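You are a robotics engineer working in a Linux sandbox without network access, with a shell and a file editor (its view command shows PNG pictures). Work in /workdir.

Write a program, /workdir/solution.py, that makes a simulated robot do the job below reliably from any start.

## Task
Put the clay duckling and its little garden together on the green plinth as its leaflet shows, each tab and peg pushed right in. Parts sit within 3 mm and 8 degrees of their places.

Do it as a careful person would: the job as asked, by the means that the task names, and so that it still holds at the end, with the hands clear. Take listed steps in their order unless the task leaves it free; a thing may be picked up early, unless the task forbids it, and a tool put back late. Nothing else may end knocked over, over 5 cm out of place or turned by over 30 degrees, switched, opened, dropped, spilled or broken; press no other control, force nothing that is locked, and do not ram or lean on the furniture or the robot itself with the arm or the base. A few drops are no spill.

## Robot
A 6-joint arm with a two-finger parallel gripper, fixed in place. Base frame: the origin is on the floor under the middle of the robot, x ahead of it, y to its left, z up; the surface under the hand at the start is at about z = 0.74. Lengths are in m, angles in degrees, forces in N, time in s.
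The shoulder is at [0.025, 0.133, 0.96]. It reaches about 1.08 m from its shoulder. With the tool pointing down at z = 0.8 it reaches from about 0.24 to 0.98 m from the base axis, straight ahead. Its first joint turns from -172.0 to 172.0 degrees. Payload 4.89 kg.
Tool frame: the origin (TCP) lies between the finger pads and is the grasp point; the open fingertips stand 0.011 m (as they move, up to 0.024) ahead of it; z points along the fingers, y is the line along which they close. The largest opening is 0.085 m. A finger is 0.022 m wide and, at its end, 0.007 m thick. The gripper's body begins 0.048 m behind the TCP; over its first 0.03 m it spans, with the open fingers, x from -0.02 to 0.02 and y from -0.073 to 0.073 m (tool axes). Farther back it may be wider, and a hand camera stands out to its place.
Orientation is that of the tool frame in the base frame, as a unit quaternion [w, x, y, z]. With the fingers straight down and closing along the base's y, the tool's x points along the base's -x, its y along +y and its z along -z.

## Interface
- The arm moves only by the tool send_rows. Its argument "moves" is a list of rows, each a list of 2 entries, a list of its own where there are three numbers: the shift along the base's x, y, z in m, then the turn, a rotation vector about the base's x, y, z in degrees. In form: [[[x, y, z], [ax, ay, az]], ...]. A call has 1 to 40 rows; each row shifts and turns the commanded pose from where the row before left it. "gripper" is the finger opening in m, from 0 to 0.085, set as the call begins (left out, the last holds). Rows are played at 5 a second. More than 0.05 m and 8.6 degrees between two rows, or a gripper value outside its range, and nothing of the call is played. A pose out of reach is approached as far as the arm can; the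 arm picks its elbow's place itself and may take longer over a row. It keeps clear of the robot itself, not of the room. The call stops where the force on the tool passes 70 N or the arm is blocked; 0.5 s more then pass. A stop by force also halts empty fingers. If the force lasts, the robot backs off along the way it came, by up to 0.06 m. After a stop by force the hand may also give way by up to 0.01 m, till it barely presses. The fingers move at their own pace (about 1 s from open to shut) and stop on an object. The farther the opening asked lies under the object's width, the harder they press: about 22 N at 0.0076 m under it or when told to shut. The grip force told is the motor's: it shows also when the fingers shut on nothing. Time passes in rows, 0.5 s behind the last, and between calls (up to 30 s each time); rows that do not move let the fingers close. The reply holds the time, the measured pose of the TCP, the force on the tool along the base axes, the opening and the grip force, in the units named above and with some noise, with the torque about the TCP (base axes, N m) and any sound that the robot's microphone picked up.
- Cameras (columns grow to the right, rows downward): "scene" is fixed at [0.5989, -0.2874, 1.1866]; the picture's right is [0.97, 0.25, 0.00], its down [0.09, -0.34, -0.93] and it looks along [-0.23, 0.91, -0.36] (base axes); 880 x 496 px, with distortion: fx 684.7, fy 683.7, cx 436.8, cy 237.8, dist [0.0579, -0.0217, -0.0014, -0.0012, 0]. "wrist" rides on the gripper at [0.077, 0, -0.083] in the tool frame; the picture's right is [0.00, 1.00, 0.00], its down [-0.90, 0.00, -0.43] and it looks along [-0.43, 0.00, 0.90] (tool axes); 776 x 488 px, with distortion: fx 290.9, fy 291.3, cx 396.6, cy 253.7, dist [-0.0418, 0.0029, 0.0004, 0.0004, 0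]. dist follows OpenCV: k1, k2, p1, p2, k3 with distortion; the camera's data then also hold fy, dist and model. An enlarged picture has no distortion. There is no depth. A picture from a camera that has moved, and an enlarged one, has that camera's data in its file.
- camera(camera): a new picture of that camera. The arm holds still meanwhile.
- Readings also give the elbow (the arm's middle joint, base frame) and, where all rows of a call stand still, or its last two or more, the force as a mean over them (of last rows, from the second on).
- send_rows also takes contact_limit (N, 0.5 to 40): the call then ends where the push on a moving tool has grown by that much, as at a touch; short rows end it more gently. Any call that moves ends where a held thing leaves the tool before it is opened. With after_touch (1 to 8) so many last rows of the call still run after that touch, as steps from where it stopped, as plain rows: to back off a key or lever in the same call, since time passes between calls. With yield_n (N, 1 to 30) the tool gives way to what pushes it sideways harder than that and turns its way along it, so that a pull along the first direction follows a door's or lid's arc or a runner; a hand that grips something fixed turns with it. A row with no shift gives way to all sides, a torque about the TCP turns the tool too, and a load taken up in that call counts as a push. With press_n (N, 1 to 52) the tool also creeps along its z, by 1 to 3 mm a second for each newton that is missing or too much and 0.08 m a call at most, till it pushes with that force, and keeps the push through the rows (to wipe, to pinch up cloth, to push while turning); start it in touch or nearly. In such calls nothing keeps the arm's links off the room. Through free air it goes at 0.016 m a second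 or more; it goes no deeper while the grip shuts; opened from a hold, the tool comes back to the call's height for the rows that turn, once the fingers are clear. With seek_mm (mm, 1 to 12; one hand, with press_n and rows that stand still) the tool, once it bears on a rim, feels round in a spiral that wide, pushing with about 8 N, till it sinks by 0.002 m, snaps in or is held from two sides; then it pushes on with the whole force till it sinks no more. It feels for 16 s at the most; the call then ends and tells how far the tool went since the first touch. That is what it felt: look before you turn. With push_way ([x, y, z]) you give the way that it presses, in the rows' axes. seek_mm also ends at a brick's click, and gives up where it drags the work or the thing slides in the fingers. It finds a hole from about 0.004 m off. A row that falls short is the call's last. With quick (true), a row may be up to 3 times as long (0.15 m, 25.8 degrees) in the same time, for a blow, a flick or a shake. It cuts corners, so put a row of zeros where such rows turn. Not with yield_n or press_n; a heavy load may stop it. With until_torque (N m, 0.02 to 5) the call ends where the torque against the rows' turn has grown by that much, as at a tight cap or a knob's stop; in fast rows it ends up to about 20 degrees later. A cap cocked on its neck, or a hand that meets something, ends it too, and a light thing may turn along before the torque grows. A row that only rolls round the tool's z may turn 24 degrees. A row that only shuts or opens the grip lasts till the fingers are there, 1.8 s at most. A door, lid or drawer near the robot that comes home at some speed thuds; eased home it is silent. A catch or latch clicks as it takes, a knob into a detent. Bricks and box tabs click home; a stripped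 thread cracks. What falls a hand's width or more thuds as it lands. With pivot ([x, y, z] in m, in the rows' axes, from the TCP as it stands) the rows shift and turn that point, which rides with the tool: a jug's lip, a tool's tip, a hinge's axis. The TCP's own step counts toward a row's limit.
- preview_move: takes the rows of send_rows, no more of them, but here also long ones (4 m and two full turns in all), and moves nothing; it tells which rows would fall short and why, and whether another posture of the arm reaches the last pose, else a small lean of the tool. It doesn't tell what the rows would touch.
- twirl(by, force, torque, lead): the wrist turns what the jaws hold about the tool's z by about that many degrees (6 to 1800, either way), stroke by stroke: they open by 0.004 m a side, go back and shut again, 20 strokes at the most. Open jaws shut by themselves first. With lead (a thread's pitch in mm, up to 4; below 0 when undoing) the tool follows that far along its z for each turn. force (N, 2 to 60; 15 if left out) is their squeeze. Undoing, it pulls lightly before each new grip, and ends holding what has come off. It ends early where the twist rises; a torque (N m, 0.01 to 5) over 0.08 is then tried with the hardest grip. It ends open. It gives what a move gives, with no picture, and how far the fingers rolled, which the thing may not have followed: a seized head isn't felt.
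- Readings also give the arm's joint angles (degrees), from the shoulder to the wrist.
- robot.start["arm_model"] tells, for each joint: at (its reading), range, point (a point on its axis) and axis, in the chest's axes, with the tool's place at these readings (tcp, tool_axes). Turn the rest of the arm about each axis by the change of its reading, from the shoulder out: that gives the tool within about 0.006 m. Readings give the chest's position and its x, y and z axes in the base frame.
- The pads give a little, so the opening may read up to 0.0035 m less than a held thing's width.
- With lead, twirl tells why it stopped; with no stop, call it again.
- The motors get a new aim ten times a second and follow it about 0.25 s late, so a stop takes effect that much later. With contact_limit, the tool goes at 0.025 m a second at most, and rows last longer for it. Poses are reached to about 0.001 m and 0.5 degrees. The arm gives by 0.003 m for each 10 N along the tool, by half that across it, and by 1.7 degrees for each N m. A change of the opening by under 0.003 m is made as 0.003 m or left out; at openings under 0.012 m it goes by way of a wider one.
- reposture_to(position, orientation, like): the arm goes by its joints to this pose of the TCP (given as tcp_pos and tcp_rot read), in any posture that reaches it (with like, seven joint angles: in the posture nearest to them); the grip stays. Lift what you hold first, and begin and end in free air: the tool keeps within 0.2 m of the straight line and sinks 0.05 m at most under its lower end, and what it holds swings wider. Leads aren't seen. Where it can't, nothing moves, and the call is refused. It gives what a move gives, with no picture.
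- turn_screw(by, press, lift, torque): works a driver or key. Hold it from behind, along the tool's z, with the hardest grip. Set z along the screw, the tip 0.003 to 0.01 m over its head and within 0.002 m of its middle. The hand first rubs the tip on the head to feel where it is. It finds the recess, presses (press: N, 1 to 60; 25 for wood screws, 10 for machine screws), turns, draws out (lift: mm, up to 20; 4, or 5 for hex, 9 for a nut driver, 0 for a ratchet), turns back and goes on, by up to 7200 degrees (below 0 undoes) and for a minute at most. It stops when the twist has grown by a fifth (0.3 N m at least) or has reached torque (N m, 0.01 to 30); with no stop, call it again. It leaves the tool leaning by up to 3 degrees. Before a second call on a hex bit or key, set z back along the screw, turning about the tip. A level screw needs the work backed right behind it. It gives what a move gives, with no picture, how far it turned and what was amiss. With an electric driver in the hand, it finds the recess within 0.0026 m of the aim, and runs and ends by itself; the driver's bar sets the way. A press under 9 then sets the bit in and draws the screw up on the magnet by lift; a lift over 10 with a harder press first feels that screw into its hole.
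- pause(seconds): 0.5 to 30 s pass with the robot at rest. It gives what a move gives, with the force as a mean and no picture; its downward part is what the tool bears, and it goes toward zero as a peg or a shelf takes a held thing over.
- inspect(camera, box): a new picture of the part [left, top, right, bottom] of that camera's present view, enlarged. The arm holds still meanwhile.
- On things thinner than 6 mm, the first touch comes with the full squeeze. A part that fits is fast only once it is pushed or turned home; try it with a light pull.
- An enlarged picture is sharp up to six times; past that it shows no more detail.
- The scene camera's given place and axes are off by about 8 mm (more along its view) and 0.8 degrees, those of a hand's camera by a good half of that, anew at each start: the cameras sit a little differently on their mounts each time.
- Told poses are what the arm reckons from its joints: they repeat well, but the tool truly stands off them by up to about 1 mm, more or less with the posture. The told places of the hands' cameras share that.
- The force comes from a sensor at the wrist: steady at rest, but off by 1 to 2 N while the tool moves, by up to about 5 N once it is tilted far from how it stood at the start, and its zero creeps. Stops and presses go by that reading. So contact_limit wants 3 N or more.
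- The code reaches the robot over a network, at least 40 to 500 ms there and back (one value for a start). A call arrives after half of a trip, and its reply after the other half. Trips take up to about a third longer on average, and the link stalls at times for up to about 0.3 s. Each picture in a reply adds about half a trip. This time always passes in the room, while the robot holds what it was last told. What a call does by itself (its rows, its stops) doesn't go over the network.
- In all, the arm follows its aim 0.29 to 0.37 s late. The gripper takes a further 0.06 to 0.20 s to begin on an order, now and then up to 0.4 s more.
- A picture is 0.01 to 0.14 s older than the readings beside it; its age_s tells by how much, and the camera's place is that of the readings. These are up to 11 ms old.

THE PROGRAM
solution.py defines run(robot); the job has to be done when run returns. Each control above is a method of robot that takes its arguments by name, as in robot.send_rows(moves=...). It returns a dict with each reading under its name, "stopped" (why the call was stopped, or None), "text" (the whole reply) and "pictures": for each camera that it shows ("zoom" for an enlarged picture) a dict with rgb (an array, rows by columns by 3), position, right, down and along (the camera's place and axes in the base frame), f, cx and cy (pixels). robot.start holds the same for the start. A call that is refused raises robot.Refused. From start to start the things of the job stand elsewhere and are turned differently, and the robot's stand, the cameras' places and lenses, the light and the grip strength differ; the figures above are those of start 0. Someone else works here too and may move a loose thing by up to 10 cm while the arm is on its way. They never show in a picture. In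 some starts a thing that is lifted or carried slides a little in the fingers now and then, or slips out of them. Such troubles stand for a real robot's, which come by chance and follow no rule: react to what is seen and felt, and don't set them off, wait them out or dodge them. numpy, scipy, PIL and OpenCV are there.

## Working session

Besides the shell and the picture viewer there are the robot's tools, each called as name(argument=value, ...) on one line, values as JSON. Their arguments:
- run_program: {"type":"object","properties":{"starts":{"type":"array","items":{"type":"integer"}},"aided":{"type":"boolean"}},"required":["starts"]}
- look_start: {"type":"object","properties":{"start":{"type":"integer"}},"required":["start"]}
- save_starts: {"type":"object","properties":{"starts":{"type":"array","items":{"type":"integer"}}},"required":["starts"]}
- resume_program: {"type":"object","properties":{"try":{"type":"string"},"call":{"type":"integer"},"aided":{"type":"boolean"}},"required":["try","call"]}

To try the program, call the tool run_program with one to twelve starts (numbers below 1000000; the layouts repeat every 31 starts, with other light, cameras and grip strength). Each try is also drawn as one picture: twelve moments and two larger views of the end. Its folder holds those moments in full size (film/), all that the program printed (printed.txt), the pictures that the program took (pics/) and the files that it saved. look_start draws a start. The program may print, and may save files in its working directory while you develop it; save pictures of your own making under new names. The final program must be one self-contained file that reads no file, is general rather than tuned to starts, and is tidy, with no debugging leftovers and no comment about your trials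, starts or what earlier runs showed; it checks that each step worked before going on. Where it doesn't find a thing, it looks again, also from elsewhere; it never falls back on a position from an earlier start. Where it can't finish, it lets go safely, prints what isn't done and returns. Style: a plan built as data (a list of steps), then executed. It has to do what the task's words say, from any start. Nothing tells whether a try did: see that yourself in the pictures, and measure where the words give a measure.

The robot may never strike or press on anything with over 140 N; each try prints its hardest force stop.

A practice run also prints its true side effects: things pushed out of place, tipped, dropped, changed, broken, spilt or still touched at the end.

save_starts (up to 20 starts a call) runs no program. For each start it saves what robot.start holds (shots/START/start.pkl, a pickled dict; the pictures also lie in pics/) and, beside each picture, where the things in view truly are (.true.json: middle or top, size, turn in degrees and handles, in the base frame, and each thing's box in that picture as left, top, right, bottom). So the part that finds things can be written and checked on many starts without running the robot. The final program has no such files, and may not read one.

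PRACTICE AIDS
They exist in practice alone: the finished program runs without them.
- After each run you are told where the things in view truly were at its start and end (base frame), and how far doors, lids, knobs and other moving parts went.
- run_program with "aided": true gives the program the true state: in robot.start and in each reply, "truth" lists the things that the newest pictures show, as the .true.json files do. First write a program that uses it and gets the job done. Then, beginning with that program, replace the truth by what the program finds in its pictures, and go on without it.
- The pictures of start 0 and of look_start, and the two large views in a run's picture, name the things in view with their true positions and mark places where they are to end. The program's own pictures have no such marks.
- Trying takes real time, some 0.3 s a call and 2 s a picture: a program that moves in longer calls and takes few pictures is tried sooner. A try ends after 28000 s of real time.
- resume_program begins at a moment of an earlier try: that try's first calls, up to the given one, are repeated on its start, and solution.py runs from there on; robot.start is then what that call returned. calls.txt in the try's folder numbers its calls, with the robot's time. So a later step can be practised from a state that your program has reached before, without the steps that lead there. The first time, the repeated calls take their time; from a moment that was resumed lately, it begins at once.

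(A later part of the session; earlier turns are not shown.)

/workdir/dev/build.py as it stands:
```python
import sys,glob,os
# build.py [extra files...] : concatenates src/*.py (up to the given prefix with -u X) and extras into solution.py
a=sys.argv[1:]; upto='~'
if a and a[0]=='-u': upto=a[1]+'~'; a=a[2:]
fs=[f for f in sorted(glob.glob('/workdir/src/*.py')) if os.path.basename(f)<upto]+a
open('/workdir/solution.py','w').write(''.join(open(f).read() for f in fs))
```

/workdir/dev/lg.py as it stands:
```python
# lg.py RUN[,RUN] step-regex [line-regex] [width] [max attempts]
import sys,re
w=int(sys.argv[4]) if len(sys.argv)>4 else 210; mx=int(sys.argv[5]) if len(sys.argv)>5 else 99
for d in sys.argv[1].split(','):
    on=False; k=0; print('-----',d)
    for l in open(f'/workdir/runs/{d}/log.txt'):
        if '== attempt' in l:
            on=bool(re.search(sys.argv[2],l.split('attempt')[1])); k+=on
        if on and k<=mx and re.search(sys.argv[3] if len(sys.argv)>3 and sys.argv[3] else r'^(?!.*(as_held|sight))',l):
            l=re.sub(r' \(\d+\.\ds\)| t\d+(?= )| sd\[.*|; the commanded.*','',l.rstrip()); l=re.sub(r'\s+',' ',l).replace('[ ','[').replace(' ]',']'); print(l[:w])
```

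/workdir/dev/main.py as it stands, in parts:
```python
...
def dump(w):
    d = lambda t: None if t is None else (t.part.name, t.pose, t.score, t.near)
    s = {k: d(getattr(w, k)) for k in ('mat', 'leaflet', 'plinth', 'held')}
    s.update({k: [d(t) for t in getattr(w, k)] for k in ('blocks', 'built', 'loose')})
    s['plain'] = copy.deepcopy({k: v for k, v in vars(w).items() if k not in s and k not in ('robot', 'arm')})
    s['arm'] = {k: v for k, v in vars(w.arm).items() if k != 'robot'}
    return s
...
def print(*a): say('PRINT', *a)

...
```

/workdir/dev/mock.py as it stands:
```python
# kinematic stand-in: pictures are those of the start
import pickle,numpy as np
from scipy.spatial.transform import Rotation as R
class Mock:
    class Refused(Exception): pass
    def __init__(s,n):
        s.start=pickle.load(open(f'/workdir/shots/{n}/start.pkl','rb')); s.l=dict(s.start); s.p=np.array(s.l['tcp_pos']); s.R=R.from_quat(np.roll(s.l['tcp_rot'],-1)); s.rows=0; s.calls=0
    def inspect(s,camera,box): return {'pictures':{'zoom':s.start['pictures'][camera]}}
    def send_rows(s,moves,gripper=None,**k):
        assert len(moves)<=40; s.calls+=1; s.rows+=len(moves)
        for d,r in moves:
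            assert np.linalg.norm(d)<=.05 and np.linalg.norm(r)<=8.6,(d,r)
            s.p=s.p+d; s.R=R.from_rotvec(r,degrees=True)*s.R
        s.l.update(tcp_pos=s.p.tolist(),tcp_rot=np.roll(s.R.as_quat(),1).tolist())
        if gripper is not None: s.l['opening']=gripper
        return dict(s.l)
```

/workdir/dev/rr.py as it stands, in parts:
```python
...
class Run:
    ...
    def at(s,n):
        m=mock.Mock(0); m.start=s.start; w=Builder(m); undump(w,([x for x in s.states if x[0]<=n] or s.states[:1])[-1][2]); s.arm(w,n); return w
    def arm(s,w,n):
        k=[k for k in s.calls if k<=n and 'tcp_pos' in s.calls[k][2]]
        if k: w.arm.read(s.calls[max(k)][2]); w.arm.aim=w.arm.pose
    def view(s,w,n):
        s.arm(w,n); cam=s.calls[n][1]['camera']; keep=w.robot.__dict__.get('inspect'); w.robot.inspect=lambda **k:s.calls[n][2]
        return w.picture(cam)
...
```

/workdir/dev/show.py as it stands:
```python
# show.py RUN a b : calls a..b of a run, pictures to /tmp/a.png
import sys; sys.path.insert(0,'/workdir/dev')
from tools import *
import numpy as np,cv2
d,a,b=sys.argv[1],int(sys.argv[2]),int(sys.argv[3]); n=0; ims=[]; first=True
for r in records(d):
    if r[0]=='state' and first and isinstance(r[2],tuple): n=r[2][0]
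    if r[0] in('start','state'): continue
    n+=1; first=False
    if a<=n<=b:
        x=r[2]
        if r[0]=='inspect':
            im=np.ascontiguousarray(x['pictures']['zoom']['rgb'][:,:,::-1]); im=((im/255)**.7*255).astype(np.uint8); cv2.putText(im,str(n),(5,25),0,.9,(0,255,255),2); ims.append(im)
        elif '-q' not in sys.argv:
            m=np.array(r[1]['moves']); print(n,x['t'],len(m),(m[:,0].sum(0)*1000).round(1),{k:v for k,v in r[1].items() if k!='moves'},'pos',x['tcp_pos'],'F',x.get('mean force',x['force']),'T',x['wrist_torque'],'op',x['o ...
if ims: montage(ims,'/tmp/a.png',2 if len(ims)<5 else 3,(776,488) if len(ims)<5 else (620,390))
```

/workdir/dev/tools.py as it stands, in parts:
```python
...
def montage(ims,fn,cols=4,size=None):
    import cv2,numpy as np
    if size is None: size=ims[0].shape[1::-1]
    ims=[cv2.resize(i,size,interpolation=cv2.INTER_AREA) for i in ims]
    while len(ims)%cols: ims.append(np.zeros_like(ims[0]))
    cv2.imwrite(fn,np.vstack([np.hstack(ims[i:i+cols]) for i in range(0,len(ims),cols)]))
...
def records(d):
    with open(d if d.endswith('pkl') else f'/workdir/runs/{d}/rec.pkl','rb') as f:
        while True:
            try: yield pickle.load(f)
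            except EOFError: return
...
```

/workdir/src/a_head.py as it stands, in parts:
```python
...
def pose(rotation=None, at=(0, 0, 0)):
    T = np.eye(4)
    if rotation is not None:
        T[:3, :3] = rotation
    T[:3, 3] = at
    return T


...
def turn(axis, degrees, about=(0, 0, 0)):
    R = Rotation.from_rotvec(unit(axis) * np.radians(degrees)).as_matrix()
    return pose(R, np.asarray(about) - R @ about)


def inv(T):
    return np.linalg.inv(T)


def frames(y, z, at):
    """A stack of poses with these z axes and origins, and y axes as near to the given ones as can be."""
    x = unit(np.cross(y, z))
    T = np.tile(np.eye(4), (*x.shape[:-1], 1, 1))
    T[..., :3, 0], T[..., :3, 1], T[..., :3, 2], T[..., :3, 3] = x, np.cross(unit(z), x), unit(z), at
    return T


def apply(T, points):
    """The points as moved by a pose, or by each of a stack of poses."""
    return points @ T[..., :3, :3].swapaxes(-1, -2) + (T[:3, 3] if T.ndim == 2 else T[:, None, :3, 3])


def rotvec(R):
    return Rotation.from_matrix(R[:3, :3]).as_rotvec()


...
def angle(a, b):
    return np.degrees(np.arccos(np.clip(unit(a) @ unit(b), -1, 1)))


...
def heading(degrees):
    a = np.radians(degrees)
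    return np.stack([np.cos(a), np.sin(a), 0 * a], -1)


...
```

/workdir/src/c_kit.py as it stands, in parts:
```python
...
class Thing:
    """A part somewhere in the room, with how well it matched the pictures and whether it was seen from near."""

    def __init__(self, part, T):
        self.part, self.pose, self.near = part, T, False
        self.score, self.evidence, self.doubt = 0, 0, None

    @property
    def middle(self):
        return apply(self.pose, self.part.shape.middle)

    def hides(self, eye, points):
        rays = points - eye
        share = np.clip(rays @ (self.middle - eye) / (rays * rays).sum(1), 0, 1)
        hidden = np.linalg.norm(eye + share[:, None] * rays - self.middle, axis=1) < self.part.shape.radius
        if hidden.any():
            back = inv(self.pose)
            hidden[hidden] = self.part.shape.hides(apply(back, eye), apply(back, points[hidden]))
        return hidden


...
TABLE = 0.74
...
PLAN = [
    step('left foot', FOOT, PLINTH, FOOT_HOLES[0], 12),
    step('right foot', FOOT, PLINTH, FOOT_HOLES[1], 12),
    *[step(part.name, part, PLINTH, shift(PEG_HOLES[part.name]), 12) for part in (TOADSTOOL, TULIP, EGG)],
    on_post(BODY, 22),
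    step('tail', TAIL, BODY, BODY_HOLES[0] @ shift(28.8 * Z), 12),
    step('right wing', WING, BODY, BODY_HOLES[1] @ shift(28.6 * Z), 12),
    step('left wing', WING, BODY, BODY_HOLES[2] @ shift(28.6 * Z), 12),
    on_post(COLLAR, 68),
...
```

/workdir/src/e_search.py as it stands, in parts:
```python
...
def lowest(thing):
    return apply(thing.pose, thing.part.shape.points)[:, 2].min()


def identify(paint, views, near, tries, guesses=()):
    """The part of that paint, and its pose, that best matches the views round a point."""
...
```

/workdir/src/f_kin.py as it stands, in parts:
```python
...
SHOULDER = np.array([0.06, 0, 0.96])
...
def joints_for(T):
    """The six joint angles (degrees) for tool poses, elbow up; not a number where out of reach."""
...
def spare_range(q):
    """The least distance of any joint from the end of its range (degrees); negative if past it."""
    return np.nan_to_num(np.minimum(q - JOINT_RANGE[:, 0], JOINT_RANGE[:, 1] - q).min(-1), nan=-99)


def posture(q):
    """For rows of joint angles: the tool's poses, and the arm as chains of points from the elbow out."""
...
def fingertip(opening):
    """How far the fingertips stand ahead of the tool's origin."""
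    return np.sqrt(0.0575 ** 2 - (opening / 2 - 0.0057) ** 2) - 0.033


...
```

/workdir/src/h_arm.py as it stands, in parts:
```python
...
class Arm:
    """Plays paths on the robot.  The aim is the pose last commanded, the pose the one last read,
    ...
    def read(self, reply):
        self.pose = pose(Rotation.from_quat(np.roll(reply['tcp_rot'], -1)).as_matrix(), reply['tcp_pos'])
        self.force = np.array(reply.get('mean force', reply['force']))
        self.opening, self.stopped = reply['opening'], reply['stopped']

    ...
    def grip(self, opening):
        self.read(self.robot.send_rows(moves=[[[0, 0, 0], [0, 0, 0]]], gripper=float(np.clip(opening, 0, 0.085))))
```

```bash
cd /workdir && python3 -c "import mujoco" 2>&1 | tail -1; cat > /tmp/q2.py <<'E'
import sys; sys.path.insert(0,'/workdir/dev')
from rr import *
import re
name=sys.argv[1]
for d in sys.argv[2].split(','):
    R=Run(d); ks=sorted(R.calls)
    for n in ks:
        c=R.calls[n]
        if c[0]=='send_rows' and c[1].get('gripper')==0:
            w=R.at(n-1); st=[x for x in R.states if x[0]<=n][-1][1]
            if name not in st: continue
            part=[s for s in PLAN if s.name==st][0].part
            pics=[k for k in ks if k<n and R.calls[k][0]=='inspect'][-3:]
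            w.loose=[t for t in w.loose if t.part is not part]
            vs=[R.view(w,k) for k in pics]; R.arm(w,n-1); T=w.arm.pose
            for v in vs: v.screens=[v.hand]; v.ground=np.ones(v.rgb.shape[:2],bool)
            t=identify(part.paint,vs,T[:3,3]*[1,1,0]+[0,0,.747],4)
            G=inv(t.pose)@T; up=t.pose[2,:3].copy(); y=G[:3,1]
            if up[1]<0 and len(part.turns)==2: S=turn(Z,180); G=S@G; up=S[:3,:3]@up; y=G[:3,1]
            r=part.grip@y; cs=np.array([part.grip[r.argmin()],part.grip[r.argmax()]]); l=apply(inv(G),cs)*1000; wd=np.ptp(r)
            nxt=[R.calls[k][2] for k in ks if k>=n and R.calls[k][0]=='send_rows'][:4]
            print(d[4:],n,t.part.name,f's{t.score:.2f}',up,f'low{(lowest(t)-TABLE)*1000:.1f}','y',y*np.sign(y[0]),f'lean{angle(T[:3,2],-Z):.0f} w{wd*1000:.1f} deep',(fingertip(wd)*1000-l[:,2]).round(1),'side',l[:,0].round(1),'op',[round(x['opening']*1000,1) for x in nxt],'F',np.round(np.array(nxt[0]['force'])-w.arm.force,1))
E
python3 /tmp/q2.py wing 013_start0,013_start1,013_start3,013_start9,013_start12 2>&1 | sed 's/  */ /g;s/\[ /[/g;s/ \]/]/g'
```

```text
start0 392 wing s0.73 [0.3 0.95 0.11] low-0.3 y [0.95 -0.3 -0.01] lean30 w22.2 deep [4.1 0.6] side [-0. 3.3] op [20.9, 12.8, 12.8, 12.8] F [-0.5 1.1 1.9]
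start0 424 wing s0.82 [0.29 0.95 0.12] low-0.9 y [0.77 -0.17 -0.61] lean0 w28.0 deep [4.6 7.9] side [-3.3 4.3] op [21.5, 36.5, 36.5, 36.5] F [-0.1 -0.8 -0.6]
start0 436 wing s0.79 [0.31 0.94 0.12] low0.0 y [0.65 -0.11 -0.75] lean0 w29.3 deep [4.3 4.2] side [-5.9 -1.1] op [12.5, 38.0, 38.0, 38.0] F [0.2 0.5 1.]
start0 454 wing s0.80 [0.3 0.95 0.12] low-0.2 y [0.74 -0.15 -0.65] lean0 w28.4 deep [5.6 8.9] side [-3.3 2.7] op [21.5, 37.1, 37.1, 37.1] F [0.3 -0.3 0.6]
start0 476 wing s0.81 [0.3 0.95 0.12] low-0.6 y [0.62 -0.1 -0.78] lean0 w29.5 deep [5.7 5.7] side [-4.9 -1.6] op [28.4, 28.4, 28.4, 28.4] F [0. 0. 0.3]
start0 497 wing s0.71 [0.31 0.94 0.13] low-1.0 y [0.95 -0.31 -0.03] lean30 w22.1 deep [0.1 4.] side [-3.1 -0.1] op [21.2, 12.8, 12.8, 12.8] F [0.1 0.4 2.6]
start1 545 wing s0.77 [0.3 0.95 0.12] low-0.6 y [0.6 -0.28 0.75] lean15 w28.6 deep [5.7 9.1] side [7. 1.4] op [12.3, 38.1, 38.1, 38.1] F [0.3 0.2 2.8]
start1 562 wing s0.75 [-0.27 0.96 0.08] low-0.3 y [0.64 0.12 0.75] lean23 w29.3 deep [7.1 3.3] side [6.4 0.7] op [28.3, 28.3, 28.3, 28.3] F [-0.3 0.1 1.7]
start1 586 wing s0.67 [0.1 0.97 -0.22] low-1.0 y [0.99 -0.08 0.08] lean0 w23.1 deep [5.6 4.6] side [3. -4.2] op [22.4, 22.4, 22.4, 22.4] F [0.2 0.1 0.1]
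start1 608 wing s0.74 [-0.29 0.95 0.07] low-0.9 y [0.95 0.3 -0.] lean30 w22.2 deep [4.9 0.9] side [-2.2 -4.2] op [21.7, 21.7, 21.7, 21.3] F [-0.2 -0.5 1.4]
start1 648 wing s0.61 [0.31 0.95 0.12] low-1.2 y [0.64 -0.11 -0.76] lean0 w29.4 deep [5.9 6.1] side [1.4 5.6] op [28.3, 28.3, 28.3, 28.3] F [0.2 -0.1 0.7]
start1 671 wing s0.63 [0.3 0.95 0.11] low-0.6 y [0.95 -0.3 0.04] lean37 w22.1 deep [1.9 4.4] side [-5.9 -1.5] op [21.7, 0.0, 0.0, 0.0] F [-0.7 -0.2 1.]
start3 395 wing s0.74 [0.1 0.97 -0.2] low-0.3 y [0.99 -0.11 -0.] lean60 w22.8 deep [3.1 5.3] side [-5.2 -3.7] op [22.3, 22.3, 22.0, 22.0] F [-0.3 0.8 0.4]
start3 434 wing s0.74 [0.3 0.95 0.12] low-0.6 y [0.95 -0.3 -0.08] lean22 w22.4 deep [3.7 5.9] side [-4. 6.1] op [12.4, 31.3, 31.3, 31.3] F [0.1 -0.1 1.4]
start3 448 wing s0.78 [0.3 0.95 0.12] low-0.8 y [0.85 -0.22 -0.47] lean15 w26.6 deep [4.4 4.8] side [-3.3 4.6] op [21.7, 21.7, 0.0, 0.0] F [-0.8 -0.6 2.8]
start3 478 wing s0.79 [-0.17 0.97 0.15] low-0.2 y [0.98 0.16 0.09] lean15 w23.1 deep [4.1 6.4] side [5.5 -5.2] op [22.0, 22.0, 0.0, 0.0] F [0.2 0.8 1.6]
start9 472 wing s0.71 [0.29 0.95 0.12] low-0.7 y [0.96 -0.3 0.03] lean30 w22.2 deep [6.1 3.1] side [2.4 6.2] op [22.1, 22.1, 22.1, 22.1] F [0.3 -0.2 0.4]
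start9 518 wing s0.77 [0.1 0.97 -0.21] low0.3 y [0.99 -0.1 -0.01] lean0 w22.8 deep [6.5 8.7] side [2.7 1.2] op [22.3, 22.3, 22.3, 22.3] F [-0.4 -0.8 -0.4]
start9 543 wing s0.75 [-0.2 0.97 -0.12] low-0.1 y [0.98 0.2 -0.01] lean60 w22.5 deep [3.6 2.1] side [-5.1 -6.6] op [8.4, 31.2, 31.2, 31.2] F [1. -0.3 2.2]
start9 559 wing s0.66 [-0.21 0.97 0.15] low0.6 y [0.98 0.21 0.03] lean15 w22.5 deep [3.2 5.2] side [-5.2 -8.5] op [12.7, 31.9, 31.9, 31.9] F [1.3 -0.3 1.9]
start9 573 wing s0.72 [0.3 0.94 0.13] low-0.6 y [0.95 -0.3 -0.05] lean52 w22.2 deep [2.2 2.3] side [-4.5 -0.8] op [12.7, 31.7, 31.7, 31.7] F [-0.1 -0.3 1.1]
start9 588 wing s0.73 [0.3 0.94 0.13] low-0.7 y [0.95 -0.32 0.05] lean60 w22.0 deep [2.8 12.4] side [-7.7 -5.2] op [12.7, 31.7, 31.7, 31.7] F [0.6 -0.2 2.2]
start9 608 wing s0.58 [-0.27 0.96 0.1] low0.5 y [0.96 0.27 -0.] lean30 w22.3 deep [2.6 5.9] side [3.2 1.6] op [12.7, 31.2, 31.2, 31.2] F [-0. 0.4 0.4]
start9 621 wing s0.68 [-0.2 0.97 -0.12] low-0.1 y [0.98 0.2 0.] lean60 w22.5 deep [4.9 2.9] side [-6.9 -8.2] op [22.3, 22.3, 22.3, 22.3] F [-0.3 0.2 1.1]
start12 543 wing s0.79 [0.28 0.95 0.11] low0.2 y [0.96 -0.28 -0.05] lean22 w22.3 deep [3.7 -0.2] side [-4.2 -2.4] op [12.5, 31.2, 31.2, 31.2] F [-0.2 0.8 1.7]
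start12 561 wing s0.78 [0.28 0.95 0.11] low-0.0 y [0.87 -0.2 -0.46] lean15 w26.5 deep [4. 4.2] side [-5. 3.1] op [21.6, 21.6, 21.6, 21.6] F [-0.2 -0.2 0.4]
```

```bash
cd /workdir && cat > /tmp/q3.py <<'E'
import sys; sys.path.insert(0,'/workdir/dev')
from tools import *
import re,cv2,numpy as np
ims=[]
for d,pat in (('013_start0','tail'),('013_start1','left wing'),('013_start3','left wing'),('013_start5','right wing'),('013_start12','right wing'),('013_start12','left wing')):
    L=open(f'runs/{d}/log.txt').read().split('\n')
    i=[k for k,l in enumerate(L) if l.startswith('PRINT '+pat) and 'cannot' in l][0]
    n=int(re.match(r'#(\d+)',L[i-1])[1]); print(d,L[i-2][:200]); k=0
    for r in records(d):
        if r[0] in('start','state'): continue
        k+=1
        if k==n:
            im=np.ascontiguousarray(r[2]['pictures']['zoom']['rgb'][:,:,::-1]); im=((im/255)**.7*255).astype(np.uint8); cv2.putText(im,d+' '+str(n),(5,25),0,.9,(0,255,255),2); ims.append(im); break
montage(ims,'/tmp/a.png',3,(620,390))
E
python3 /tmp/q3.py
```

```text
013_start0 #327 t660 look_closely (1.5s) tail s0.87 t75.2 y76.9 [e[ 1.  -0.2  0.5] t76 y77.0]
013_start1 #690 t1351 look_closely (1.8s) wing s0.78 t83.9 y-60.0 [e[ 2.1  0.9 -0. ] t84 y-60.0]
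013_start3 #499 t1012 look_closely (2.2s) wing s0.79 t85.6 y138.6 [e[1.2 0.1 0.8] t86 y-41.0]; beak s0.82 t76.9 y128.4 [e[ 1.3 -0.5  1. ] t77 y129.0]
013_start5 #468 t974 look_closely (1.5s) wing s0.77 t97.4 y118.7 [e[-0.  -0.4  0.3] t97 y118.0]
013_start12 #576 t1126 look_closely (1.4s) wing s0.70 t102.7 y-117.1 [e[1.6 0.4 1.4] t103 y63.0]
013_start12 #596 t1162 look_closely (1.6s) wing s0.69 t103.1 y-117.3 [e[1.4 0.4 1.7] t103 y63.0]
```

View /tmp/a.png

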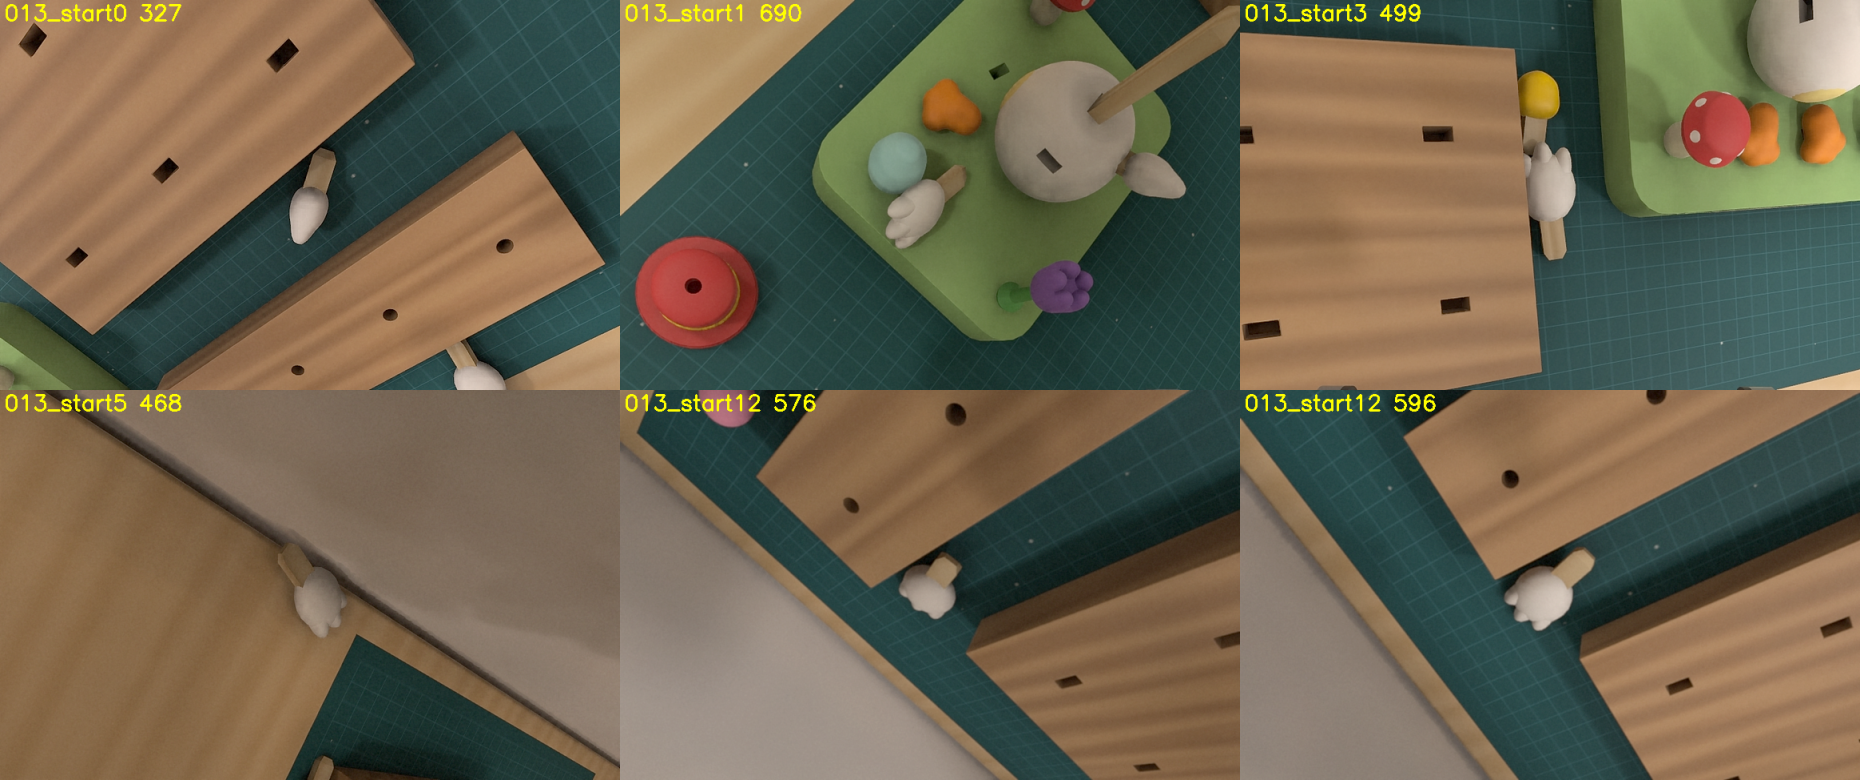

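```bash
cd /workdir && python3 dev/lg.py 013_start1 'foot' 'attempt|feel|PRINT|look|choose|take|see_hold|lay_down|as_held' 190 11 | grep -v "gone 1[12]\.[0-9]/12" | cut -c1-150 | head -70; python3 dev/show.py 013_start1 44 52 | cut -c1-220;  python3 dev/lg.py 013_start1 'tail' 'attempt|PRINT|look|choose|compare' 170 5
```

```text
----- 013_start1
#26 == attempt left foot
#30 look_closely foot s0.72 t49.0 y-60.8 [e[2.2 1.3 0.4] y-61.0]
#30 choose cost 6.0 w22.5 lean 0>0 goal z0.741 t49
#37 see_hold foot s0.76 t49.5 y-59.8 [e[1.5 1.4 -0.2] y-61.0] d[-0.3 -0.24 0.15] r[-1.53 -0.62 -0.99]
#37 take opening 22.0
#37 as_held None
#37 as_held cost 5.7
#45 feel gone 3.2/4.0: 1.1:0.6/0.4 2.1:0.5/0.3 2.1:0.5/0.3 3.1:0.6/0.3 3.2:3.1/0.4
#47 lay_down foot s0.76 t49.0 y21.2 [e[1. 1.8 0.] y20.0]
#47 == attempt left foot
#51 look_closely foot s0.78 t49.0 y20.0 [e[2. 1. -0.1] y20.0]
#51 choose cost 5.8 w22.3 lean 53>5 goal z0.750 t0
PRINT left foot: the fingers met something beside the foot
#56 == attempt left foot
#60 look_closely foot s0.72 t49.0 y20.2 [e[2. 1.4 -0.2] y20.0]
#60 choose cost 5.7 w22.3 lean 52>5 goal z0.750 t0
PRINT left foot: the fingers met something beside the foot
#65 == attempt left foot
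#69 look_closely foot s0.74 t49.1 y19.9 [e[1.9 1.3 -0.3] y20.0]
#69 choose cost 5.8 w22.3 lean 52>5 goal z0.750 t0
PRINT left foot: the fingers met something beside the foot
#74 == attempt left foot
#78 look_closely foot s0.85 t48.4 y20.2 [e[1.2 1.3 -1.4] y20.0]
#78 choose cost 5.7 w22.3 lean 0>0 goal z0.741 t48
PRINT left foot: the fingers met something beside the foot
#84 == attempt left foot
#88 look_closely foot s0.75 t48.6 y19.8 [e[2. 1.2 -0.1] y20.0]
#88 choose cost 5.7 w22.3 lean 53>6 goal z0.750 t0
PRINT left foot: the fingers met something beside the foot
#93 == attempt right foot
#97 look_closely foot s0.76 t49.2 y20.0 [e[2.1 0.9 -0.2] y20.0]
#97 choose cost 6.2 w22.4 lean 53>5 goal z0.750 t0
#105 feel gone 2.5/3.2: 0.9:0.1/0.4 0.9:0.1/0.4 2.2:0.1/0.6 2.5:2.6/0.5
#109 see_hold foot s0.67 t49.3 y21.4 [e[1.1 0.8 -0.1] y20.0] d[0.21 0.99 0.21] r[2.26 0.32 0.3]
#109 take opening 22.0
#109 as_held cost 0.0
PRINT right foot: the arm was stopped: stopped in row 23: the held thing left the tool
#124 == attempt right foot
#128 look_closely foot s0.76 t162.9 y-149.7 [e[1.5 1. 0.7] y-150.0]
#128 choose cost 22.3 w22.6 lean 52>46 goal z0.755 t64
#134 feel gone 0.3/2.3: 0.0:0.1/0.2 0.3:2.1/0.4
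#138 see_hold foot s0.53 t163.5 y-149.2 [e[1.5 1.2 0.1] y-149.0] d[0.05 -1. -0.29] r[-0.57 0.56 -0.7]
#138 take opening 22.0
#138 as_held None
#138 as_held cost 15.6
#145 feel gone 4.0/3.4: 1.1:0.3/0.4 1.9:0.3/0.4 1.9:0.2/0.5 2.9:0.4/0.4 4.0:0.3/0.4
#147 lay_down foot s0.53 t64.2 y-64.9 [e[-2.3 -3.4 9.] y-69.0]
#147 == attempt right foot
#151 look_closely tail s0.71 t75.3 y142.8 [e[1.6 0.5 0.4] y142.0]; foot s0.72 t45.5 y-35.1 [e[1.7 0.8 -0.1] y-35.0]
#151 choose cost 3.4 w23.3 lean 45>1 goal z0.750 t0
#160 feel gone 1.9/3.4: 1.1:0.5/0.2 1.1:0.5/0.2 1.9:0.9/0.4 1.9:1.0/0.5 1.9:3.8/0.9
#164 see_hold foot s0.64 t45.3 y-33.6 [e[1.1 0.4 -0.1] y-34.0] d[0.11 0.53 0.35] r[1.51 -0.41 -0.53]
#164 take opening 23.1
#164 as_held cost 0.6
#167 see_hold foot s0.34 t2.4 y-135.8 [e[0.5 -0.2 -1.6] y-123.0] d[-0.44 -0.19 -1.64] r[-0.03 -2.79 16.06]
#167 as_held None
PRINT right foot: the foot has turned in the fingers
#168 == attempt right foot
#168 as_held None
#168 as_held cost 8.3
#177 feel gone 3.8/3.3: 1.0:0.7/0.7 0.9:0.7/0.8 1.9:0.3/0.5 3.0:0.2/0.4 3.0:0.3/0.4 3.0:0.2/0.4 3.8:0.4/0.4
#179 lay_down foot s0.42 t45.8 y-0.1 [e[3.4 -2.8 6.4] y17.0]
#179 == attempt right foot
#183 look_closely foot s0.69 t48.9 y-68.9 [e[1.4 1.2 -0.] y-69.0]
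#183 choose cost 6.8 w22.6 lean 45>4 goal z0.750 t0
#191 feel gone 1.1/2.7: -0.1:0.6/0.0 1.0:0.8/0.1 1.0:0.8/0.1 1.1:3.9/0.5
#195 see_hold foot s0.65 t48.3 y-67.5 [e[1.7 0.4 0.] y-67.0] d[-0.14 0.43 0.04] r[1.25 -0.64 -0.54]
#195 take opening 22.4
#195 as_held cost 1.1
44 131.1 3 [ 0.   0.  -0.8] {} pos [0.185, -0.5419, 0.7667] F [0.17, 0.26, 0.83] T [-0.04, 0.05, 0.0] op 0.022 37.6  
45 132.4 3 [ 0.  -0.  -0.7] {} pos [0.185, -0.542, 0.7666] F [0.23, 0.43, 3.33] T [-0.01, 0.08, 0.01] op 0.022 38.0  
46 134.2 1 [0 0 0] {'gripper': 0.0269544329442102} pos [0.1851, -0.542, 0.7656] F [0.05, 0.5, 1.23] T [-0.07, 0.02, 0.01] op 0.0262 0.1  
47 136.3 7 [-1.  -0.3 35. ] {} pos [0.1842, -0.5428, 0.8011] F [-0.12, 0.58, -0.23] T [-0.05, -0.01, -0.02] op 0.0262 0.0  
48 138.8 8 [11.8 28.5 66.2] {'gripper': 0.085} pos [0.1956, -0.5141, 0.8669] F [-0.22, 0.28, 0.08] T [0.03, 0.05, 0.01] op 0.0847 0.0  
50 141.3 12 [-66.2  38.4 -28.1] {'gripper': 0.085} pos [0.1364, -0.4802, 0.8408] F [0.7, 0.2, -0.3] T [-0.02, 0.1, -0.11] op 0.0847 0.0  
52 150.0 34 [ 80.3 -98.1 -53.5] {'gripper': np.float64(0.03134498458573447)} pos [0.1366, -0.4801, 0.8453] F [-0.3, 0.4, 0.2] T [-0.02, 0.0, -0.07] op 0.0311 0.0  
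----- 013_start1
#381 == attempt tail
#385 look_closely tail s0.60 t75.7 y142.6 [e[1.6 0.6 0.3] y142.0]
#385 choose cost 2.5 w15.0 lean 60>36 goal z0.792 t51
PRINT tail: the fingers met something beside the tail
#390 == attempt tail
#394 look_closely tail s0.74 t75.0 y142.3 [e[1.5 1. 0.4] y142.0]
#394 choose cost 2.4 w15.0 lean 60>36 goal z0.792 t51
PRINT tail: the fingers met something beside the tail
#399 == attempt tail
#403 look_closely tail s0.75 t74.8 y142.4 [e[1.5 0.9 -0.1] y142.0]
#403 choose cost 2.8 w15.0 lean 52>29 goal z0.792 t51
PRINT tail: the fingers met something beside the tail
#408 == attempt tail
#412 look_closely tail s0.73 t74.7 y142.7 [e[1.5 1.1 0.2] y142.0]
#412 choose cost 2.6 w15.0 lean 52>29 goal z0.792 t51
#428 compare tail s0.77 t52.1 y44.6 [e[1.7 0.7 -0.4] y45.0] | body s0.69 t0.2 y-135.2 [e[2.2 0.6 -0.2] y-135.0] err 35.2 1.2 0.9
#431 compare tail s0.79 t51.1 y45.3 [e[2.1 0.5 -0.6] y45.0] | body s0.68 t0.2 y-135.2 [e[2. 0.6 -0.3] y-135.0] err 17.7 0.6 0.6
#453 compare tail s0.83 t58.9 y45.0 [e[2. 0.3 0.2] y45.0] | body s0.64 t0.1 y-135.9 [e[1.6 0.8 -0.] y-136.0] err -1.8 1.4 7.7
PRINT tail: the tail does not sit right
#454 == attempt tail
#458 look_closely tail s0.81 t58.5 y43.1 [e[2.2 0.5 0.3] y45.0]
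#458 choose cost 0.3 w15.0 lean 23>15 goal z0.792 t51
#468 compare tail s0.81 t52.4 y44.8 [e[2.1 0. 0.2] y45.0] | body s0.68 t0.1 y-136.1 [e[2.1 0.5 -0.1] y-136.0] err 33.3 0.8 1.5
#471 compare tail s0.79 t51.3 y44.0 [e[2.3 0.7 -0.3] y44.0] | body s0.68 t0.2 y-136.2 [e[2.3 0.5 -0.2] y-136.0] err 17.0 0.4 0.4
#491 compare tail s0.81 t58.7 y44.8 [e[2.3 0.5 0.2] y44.0] | body s0.67 t0.2 y-136.1 [e[1.9 1. 0.] y-136.0] err -1.8 1.3 7.6
PRINT tail: the tail does not sit right
```

```bash
cd /workdir && python3 dev/show.py 013_start1 53 55 | cut -c1-330; python3 dev/show.py 013_start1 80 84 | cut -c1-330;python3 dev/show.py 013_start1 387 389 | cut -c1-330; python3 dev/show.py 013_start1 414 418 | cut -c1-330; python3 - <<'E'
import sys; sys.path.insert(0,'/workdir/dev')
from tools import *
import re,collections
c=collections.Counter()
for s in (0,1,3,5,9,12):
  for r in records(f'013_start{s}'):
    if r[0]=='send_rows':
        for l in r[2]['text'].split('\n'):
            k=re.sub(r'-?[\d.]+','#',l)[:110]
            if not re.match(r'(t|tcp_pos|tcp_rot|force|wrist_torque|opening|finger_force|joint angles|elbow|chest|mean force)\b',k): c[k]+=1
for k,v in c.most_common(20): print(v,k)
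E
```

```text
54 152.1 12 [  6.4  -7.4 -38.2] {'contact_limit': 4} pos [0.1377, -0.4833, 0.8273] F [0.8, 0.9, 0.8] T [-0.04, 0.18, -0.08] op 0.0311 0.0  
55 153.2 7 [22.2 -7.4 26. ] {} pos [0.1405, -0.4839, 0.8322] F [0.4, 0.2, 0.1] T [0.01, 0.11, -0.07] op 0.0311 0.0  
80 207.4 3 [  0.   0. -24.] {'gripper': np.float64(0.03134870696497377)} pos [0.2306, -0.496, 0.8524] F [-0.27, 0.6, 0.17] T [-0.11, -0.02, -0.03] op 0.0315 0.0  
82 211.5 16 [-13.6 -13.5 -49. ] {'contact_limit': 4} pos [0.2167, -0.5102, 0.8033] F [-0.13, 0.81, 0.58] T [-0.11, 0.02, -0.01] op 0.0315 0.1  
83 213.6 7 [-0.2 -0.2 35. ] {} pos [0.2168, -0.5098, 0.8386] F [0.1, 0.41, -0.54] T [-0.04, 0.09, -0.05] op 0.0315 0.0  
84 215.3 5 [0. 0. 0.] {} pos [0.2168, -0.5098, 0.8385] F [0.21, 0.28, -0.68] T [-0.03, 0.02, -0.04] op 0.0315 0.1  
388 790.6 16 [-18.  -20.8 -47.9] {'contact_limit': 4} pos [0.361, -0.4401, 0.8353] F [2.07, 1.11, 0.79] T [0.15, 0.2, -0.12] op 0.0234 0.0  
389 792.7 7 [18.5 23.9 17.7] {} pos [0.3791, -0.4164, 0.8532] F [1.74, 0.52, 0.47] T [0.16, 0.17, -0.18] op 0.0234 0.0  
415 849.7 11 [-16.2 -21.2 -20.7] {'contact_limit': 4} pos [0.3597, -0.4369, 0.7662] F [1.54, 1.14, 0.92] T [0.09, 0.15, -0.07] op 0.0234 0.1  
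416 851.0 3 [-0.6 -0.8 -1.1] {} pos [0.3593, -0.4378, 0.7655] F [1.38, 1.15, 0.96] T [0.12, 0.1, -0.06] op 0.0234 0.1  
417 852.3 3 [-0.   0.  -0.6] {} pos [0.3593, -0.4378, 0.7655] F [1.37, 1.19, 0.96] T [0.08, 0.14, -0.06] op 0.0234 0.1  
418 853.6 3 [-0.   0.  -0.6] {} pos [0.3593, -0.4379, 0.7644] F [1.16, 1.0, 1.15] T [0.1, 0.13, -0.05] op 0.0234 0.0  
3946 joints allow a turn about the tool's z of: [#, #]
11 out of reach, approached as far as the arm can: row # (row #: joint # at its end (# is at the shoulder); short
5 out of reach, approached as far as the arm can: row # (row #: the arm would meet the robot's body; short by # 
5 stopped in row #: the held thing left the tool; the commanded pose is now the measured one
2 stopped in row #: the force on the tool changed by as much as was asked; the commanded pose now lies on the ro
```

```bash
cd /workdir && python3 - <<'E'
import sys; sys.path.insert(0,'/workdir/dev')
from rr import *
for s in (0,1,3,5,9,12):
  R=Run(f'013_start{s}',False); prev=None
  for n,r in R.calls.items():
    if r[0]=='send_rows':
        x=r[2]
        for l in x['text'].split('\n'):
            if 'out of reach' in l:
                w=R.at(n-1); T=w.arm.pose; P=[T]
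                for d,a in r[1]['moves']: T=pose(Rotation.from_rotvec(np.radians(a)).as_matrix()@T[:3,:3],T[:3,3]+d); P.append(T)
                q=joints_for(np.array(P))
                print(s,n,len(P)-1,l[47:170],'|',x['joint angles'],'want',q[-1].round(0),'min',q.min(0).round(0),'max',q.max(0).round(0))
print(x['text']); print(x.keys()); print(R.start['arm_model'])
E
```

```text
1 50 12  row 8 (row 8: the arm would meet the robot's body; short by 0.012 m and 8.0 degrees) | [-110.5, 11.9, 0.0, 136.0, 155.3, 64.1, 146.3] want [-115.   13.  140.  161.   57.  146.] min [-115.   11.  114.  133.   57.  146.] max [-84.  18. 140. 161. 103. 146.]
1 52 34  row 1 (row 1: the arm would meet the robot's body; short by 0.005 m and 0.0 degrees) | [-110.7, 11.2, 0.0, 135.7, 153.9, 63.8, 146.2] want [-80.  55.  64.  73. 108. -21.] min [-110.   10.   61.   66.   64.  -21.] max [-80.  55. 136. 155. 108. 146.]
1 54 12  row 6 (row 6: joint 6 at its end (1 is at the shoulder); short by 0.004 m and 5.0 degrees) | [-103.2, 14.9, 0.0, 139.0, 172.8, 77.6, 175.3] want [ -92.   21.  136.  179.   98. -154.] min [-111.   11.  136.  154.   64. -177.] max [-92.  21. 139. 179.  98. 177.]
1 55 7  row 2 (row 2: joint 6 at its end (1 is at the shoulder); short by 0.008 m and 0.0 degrees) | [-102.8, 14.2, 0.0, 138.7, 171.8, 77.7, 175.6] want [-100.   12.  136.  168.   79.  179.] min [-103.   12.  136.  168.   78.  175.] max [-100.   15.  139.  173.   79.  179.]
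1 61 25  row 2 (row 2: joint 6 at its end (1 is at the shoulder); short by 0.003 m and 3.0 degrees) | [-108.4, 14.6, 0.0, 119.3, 123.7, 61.0, 175.4] want [-77.  47.  79.  88. 120. -39.] min [-109.   14.   77.   82.   60. -172.] max [-77.  47. 120. 124. 120. 179.]
1 63 14  row 1 (row 1: joint 6 at its end (1 is at the shoulder); short by 0.004 m and 4.0 degrees) | [-108.5, 14.6, 0.0, 119.4, 123.8, 61.0, 175.2] want [ -96.   17.  124.  146.   86. -133.] min [-108.   14.  119.  124.   61. -176.] max [-96.  17. 124. 146.  86. 180.]
1 64 7  row 4 (row 4: joint 6 at its end (1 is at the shoulder); short by 0.008 m and 1.0 degrees) | [-107.5, 13.3, 0.0, 117.6, 120.9, 60.9, 175.8] want [-107.   13.  117.  120.   61.  177.] min [-109.   13.  117.  120.   61.  175.] max [-107.   15.  119.  124.   61.  177.]
1 70 25  row 2 (row 2: joint 6 at its end (1 is at the shoulder); short by 0.007 m and 6.0 degrees) | [-80.6, 16.2, 0.0, 115.5, 127.9, 101.2, 175.1] want [-79.  44.  81.  92. 115. -43.] min [ -83.   16.   78.   85.   99. -179.] max [-79.  44. 116. 129. 115. 174.]
1 72 15  row 1 (row 1: joint 6 at its end (1 is at the shoulder); short by 0.003 m and 3.0 degrees) | [-80.7, 16.3, 0.0, 115.5, 128.1, 101.2, 175.0] want [ -76.   26.  112.  127.  117. -135.] min [ -81.   16.  112.  127.  101. -177.] max [-76.  26. 116. 130. 117. 179.]
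1 73 7  row 3 (row 3: joint 6 at its end (1 is at the shoulder); short by 0.008 m and 1.0 degrees) | [-80.1, 16.3, 0.0, 113.7, 126.1, 101.2, 175.6] want [-79.  17. 111. 123. 101. 177.] min [-81.  16. 111. 123. 101. 175.] max [-79.  17. 116. 128. 101. 177.]
1 77 12  row 3 (row 3: joint 6 at its end (1 is at the shoulder); short by 0.003 m and 4.0 degrees) | [-86.8, 14.6, 0.0, 115.3, 129.0, 87.8, 175.1] want [-102.    9.  128.  145.   68. -162.] min [-102.    9.  111.  125.   68. -179.] max [-82.  17. 128. 145.  94. 177.]
1 79 40  row 2 (row 2: joint 6 at its end (1 is at the shoulder); short by 0.001 m and 7.0 degrees) | [-86.9, 14.6, 0.0, 115.2, 129.0, 87.8, 175.5] want [-86.  21. 118. 144.  93.  97.] min [ -91.   15.  112.  123.   80. -177.] max [-86.  21. 118. 144.  93. 175.]
1 87 12  row 8 (row 8: the arm would meet the robot's body; short by 0.012 m and 7.0 degrees) | [-109.3, 9.8, 0.0, 136.0, 152.8, 64.6, 152.1] want [-115.   11.  141.  160.   57.  152.] min [-115.    9.  115.  131.   57.  152.] max [-83.  16. 141. 160. 102. 154.]
1 386 35  row 27 (row 27: the arm would meet the robot's body; short by 0.008 m and 4.0 degrees) | [-45.1, 28.8, 0.0, 121.1, 159.9, 147.7, -98.6] want [ -44.   45.  121.  178.  149. -103.] min [ -76.   29.   80.   86.   87. -103.] max [-44.  45. 123. 178. 149.  65.]
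1 395 17  row 11 (row 11: the arm would meet the robot's body; short by 0.006 m and 2.0 degrees) | [-45.1, 32.2, 0.0, 121.7, 164.2, 147.3, -102.3] want [ -44.   43.  122.  176.  149. -103.] min [ -72.   23.  100.  110.   87. -105.] max [ -44.   43.  123.  176.  149. -103.]
9 259 7  row 5 (row 5: joint 3 at its end (1 is at the shoulder); short by 0.009 m and 0.0 degrees) | [24.5, 87.9, 0.0, 1.1, 24.2, 51.8, -34.8] want [ 24.  nan  nan  nan  52. -35.] min [ 24.  nan  nan  nan  51. -35.] max [ 26.  nan  nan  nan  52. -35.]
t: 1656.5
tcp_pos: [0.4401, 0.541, 0.9022]
tcp_rot: [-0.002, 0.831, -0.556, -0.003]
force: [-1.4, -0.6, -2.0]
mean force: [-1.31, -0.67, -1.73]
wrist_torque: [0.07, -0.22, 0.01]
opening: 0.0283
finger_force: 39.2
joint angles: [43.1, 28.5, 0.0, 90.4, 119.0, 89.7, -69.4]
elbow: [0.2041, 0.1438, 1.3329]
joints allow a turn about the tool's z of: [240.0, -100.0]
chest position: [0.0001, 0.0002, 0.96]
chest axes: [[1.0, 0.0, 0.0], [0.0, 1.0, 0.0], [0.0, 0.0, 1.0]]
dict_keys(['stopped', 'text', 't', 'tcp_pos', 'tcp_rot', 'force', 'mean force', 'wrist_torque', 'opening', 'finger_force', 'joint angles', 'elbow', "joints allow a turn about the tool's z of", 'chest position', 'chest axes', 'truth'])
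{'at': [51.51, -5.21, 0.0, 115.94, 110.81, 90.01, 51.56], 'range': [[-170.0, 170.0], [-95.0, 112.0], [0.0, 0.0], [2.0, 164.0], [-66.0, 273.0], [-170.0, 170.0], [-175.0, 175.0]], 'point': [[0.06, 0.0, 0.0], [-0.048, 0.0859, 0.0], [-0.048, 0.0859, 0.0], [0.0305, -0.0258, 0.4232], [0.2587, 0.2611, 0.2844], [0.1593, 0.3402, 0.2844], [0.2216, 0.4185, 0.1846]], 'axis': [[0.0, 0.0, 1.0], [-0.7827, 0.6224, 0.0], [0.0, 0.0, 0.0], [-0.7827, 0.6224, 0.0], [0.7827, -0.6224, 0.0], [-0.6224, -0.7827, -0.0013], [0.001, 0.0009, -1.0]], 'slides': [False, False, False, False, False, False, False], 'tcp': [0.2218, 0.4186, 0.0425], 'tool_axes': [[-1.0, 0.001, -0.001], [0.001, 1.0, 0.0009], [0.001, 0.0009, -1.0]]}
```

```bash
cd /workdir && python3 - <<'E'
import sys; sys.path.insert(0,'/workdir/dev')
from rr import *
import pickle
Q=[];B=[]
for s in (0,1,3,5,9,12):
  R=Run(f'013_start{s}',False); last=None; known={}
  T=None
  for n,r in R.calls.items():
    x=r[2]
    if r[0]=='send_rows':
        q=np.delete(x['joint angles'],2)
        if 'robot\'s body' in x['text']: B.append(q)
        elif 'out of reach' not in x['text']:
            Q.append(q)
            if T is not None and len(r[1]['moves'])>6:
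                P=[]
                for d,a in r[1]['moves']: T=pose(Rotation.from_rotvec(np.radians(a)).as_matrix()@T[:3,:3],T[:3,3]+d); P.append(T)
                Q+=list(joints_for(np.array(P)))
        T=pose(Rotation.from_quat(np.roll(x['tcp_rot'],-1)).as_matrix(),x['tcp_pos'])
    for t in x.get('truth') or []:
        if 'wing' in t['name'] or 'foot' in t['name']: continue
        c=np.array(t['centre']); k=t['name']
        if k in known and np.linalg.norm(c-known[k])>.004 and abs(c[2]-known[k][2])<.002 and c[2]<.77 and np.linalg.norm(c-T[:3,3])>.0 or (k=='green plinth' and k in known and np.linalg.norm(c-known[k])>.002):
            st=[z for z in R.states if z[0]<=n]
            if not st or st[-1][1] not in k: print(s,n,x.get('t'),k,known[k],c,st and st[-1][1])
        known[k]=c
Q=np.array(Q);Q=Q[np.isfinite(Q).all(1)];B=np.array(B); pickle.dump((Q,B),open('/tmp/qb.pkl','wb'))
def seg(p,a,b):
    t=np.clip(((p-a)*(b-a)).sum(-1)/((b-a)**2).sum(-1),0,1); return np.linalg.norm(p-a-t[...,None]*(b-a),axis=-1)
def feats(q):
    T,c=posture(q); cam=apply(T,np.array([[.083,0,-.096]]))[:,0]; tip=T[:,:3,3]; body=apply(T,np.array([[0,0,-.13]]))[:,0]
    S=np.tile(SHOULDER,(len(q),1)); o={}
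    for nm,p in(('cam',cam),('tip',tip),('body',body),('w3',c[:,3]),('w2',c[:,2])):
        o[nm+'-fore']=seg(p,c[:,0],c[:,1]); o[nm+'-base']=seg(p,S,S*[1,1,0]); o[nm+'-up']=seg(p,S,c[:,0]);o[nm+'-rad']=np.hypot(p[:,0],p[:,1])
    return o
a,b=feats(Q),feats(B)
for k in a: print(k,'ok min',np.sort(a[k])[[0,5,50]].round(3)*1000,'bad',b[k].round(3)*1000)
E
```

```text
0 721 1426.6 green plinth [0.46 0.58 0.8 ] [0.46 0.58 0.8 ] beak
1 862 1652.2 green plinth [ 0.45 -0.55  0.8 ] [ 0.46 -0.56  0.8 ] beak
1 865 1656.1 green plinth [ 0.46 -0.56  0.8 ] [ 0.46 -0.56  0.8 ] beak
5 749 1475.7 green plinth [0.53 0.57 0.8 ] [0.53 0.57 0.8 ] beak
5 753 1481.6 green plinth [0.53 0.57 0.8 ] [0.53 0.58 0.8 ] beak
9 233 508.5 drilled drying block [0.35 0.77 0.75] [0.35 0.77 0.75] tulip
9 824 1740.7 green plinth [0.45 0.57 0.8 ] [0.46 0.57 0.8 ] beak
12 396 783.0 green plinth [0.47 0.56 0.8 ] [0.47 0.56 0.8 ] tail
12 410 813.5 green plinth [0.47 0.56 0.8 ] [0.46 0.55 0.8 ] tail
12 754 1433.3 green plinth [0.46 0.55 0.8 ] [0.45 0.54 0.8 ] beak
12 757 1437.4 green plinth [0.45 0.54 0.8 ] [0.45 0.54 0.8 ] beak
cam-fore ok min [60. 63. 66.] bad [313. 314. 311. 118. 123.]
cam-base ok min [292. 298. 345.] bad [534. 535. 532. 517. 518.]
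cam-up ok min [294. 299. 324.] bad [526. 527. 525. 430. 429.]
cam-rad ok min [341. 347. 388.] bad [544. 544. 542. 556. 559.]
tip-fore ok min [174. 174. 178.] bad [339. 339. 338. 178. 179.]
tip-base ok min [348. 349. 374.] bad [486. 486. 481. 527. 525.]
tip-up ok min [352. 370. 387.] bad [501. 500. 494. 500. 500.]
tip-rad ok min [397. 398. 420.] bad [499. 499. 496. 565. 564.]
body-fore ok min [120. 120. 123.] bad [232. 232. 231. 123. 123.]
body-base ok min [351. 352. 364.] bad [447. 447. 443. 512. 510.]
body-up ok min [311. 312. 362.] bad [440. 440. 437. 453. 450.]
body-rad ok min [373. 374. 395.] bad [455. 455. 452. 559. 557.]
w3-fore ok min [144. 144. 150.] bad [167. 167. 167. 167. 167.]
w3-base ok min [319. 320. 347.] bad [428. 430. 428. 520. 516.]
w3-up ok min [255. 255. 316.] bad [390. 392. 392. 435. 429.]
w3-rad ok min [327. 328. 366.] bad [420. 420. 418. 570. 568.]
w2-fore ok min [134. 134. 134.] bad [134. 134. 134. 134. 134.]
w2-base ok min [251. 251. 261.] bad [336. 337. 336. 424. 421.]
w2-up ok min [238. 243. 253.] bad [303. 305. 303. 361. 359.]
w2-rad ok min [253. 254. 288.] bad [334. 335. 333. 478. 475.]
```

```bash
cd /workdir && cat > /tmp/exp.py <<'E'

def run(robot):
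    import pickle,time
    a=Arm(robot); q0=joints_for(a.pose); rng=np.random.default_rng(1); out=[]; sg=np.sign(q0[0]) if abs(q0[0])>20 else 1; t0=time.time()
    sg=-1 if robot.start['tcp_pos'][1]<0 else 1
    while len(out)<700 and time.time()-t0<400:
        ang=sg*rng.uniform(15,100); r=rng.uniform(.38,.95); p=np.r_[heading(ang)[:2]*r,rng.uniform(.75,1.0)]
        lean=rng.uniform(0,80); z=-Z*np.cos(np.radians(lean))+heading(rng.uniform(0,360))*np.sin(np.radians(lean))
        T=frames(heading(rng.uniform(0,360)),z,p); q=joints_for(T)
        if not spare_range(q)>0: continue
        qs=np.linspace(q0,q,41); P=posture(qs)[0]; P[0]=a.pose
        rows=[[(b-c)[:3,3].tolist(),np.degrees(rotvec(b[:3,:3]@c[:3,:3].T)).tolist()] for c,b in zip(P,P[1:])]
        try: x=robot.preview_move(moves=rows)
        except robot.Refused as e: x={'text':'REF '+str(e)}
        out.append((qs,dict(x)))
    pickle.dump(out,open('prev.pkl','wb')); print(len(out),time.time()-t0)
E
python3 dev/build.py -u h /tmp/exp.py
```

```text
(no output)
```

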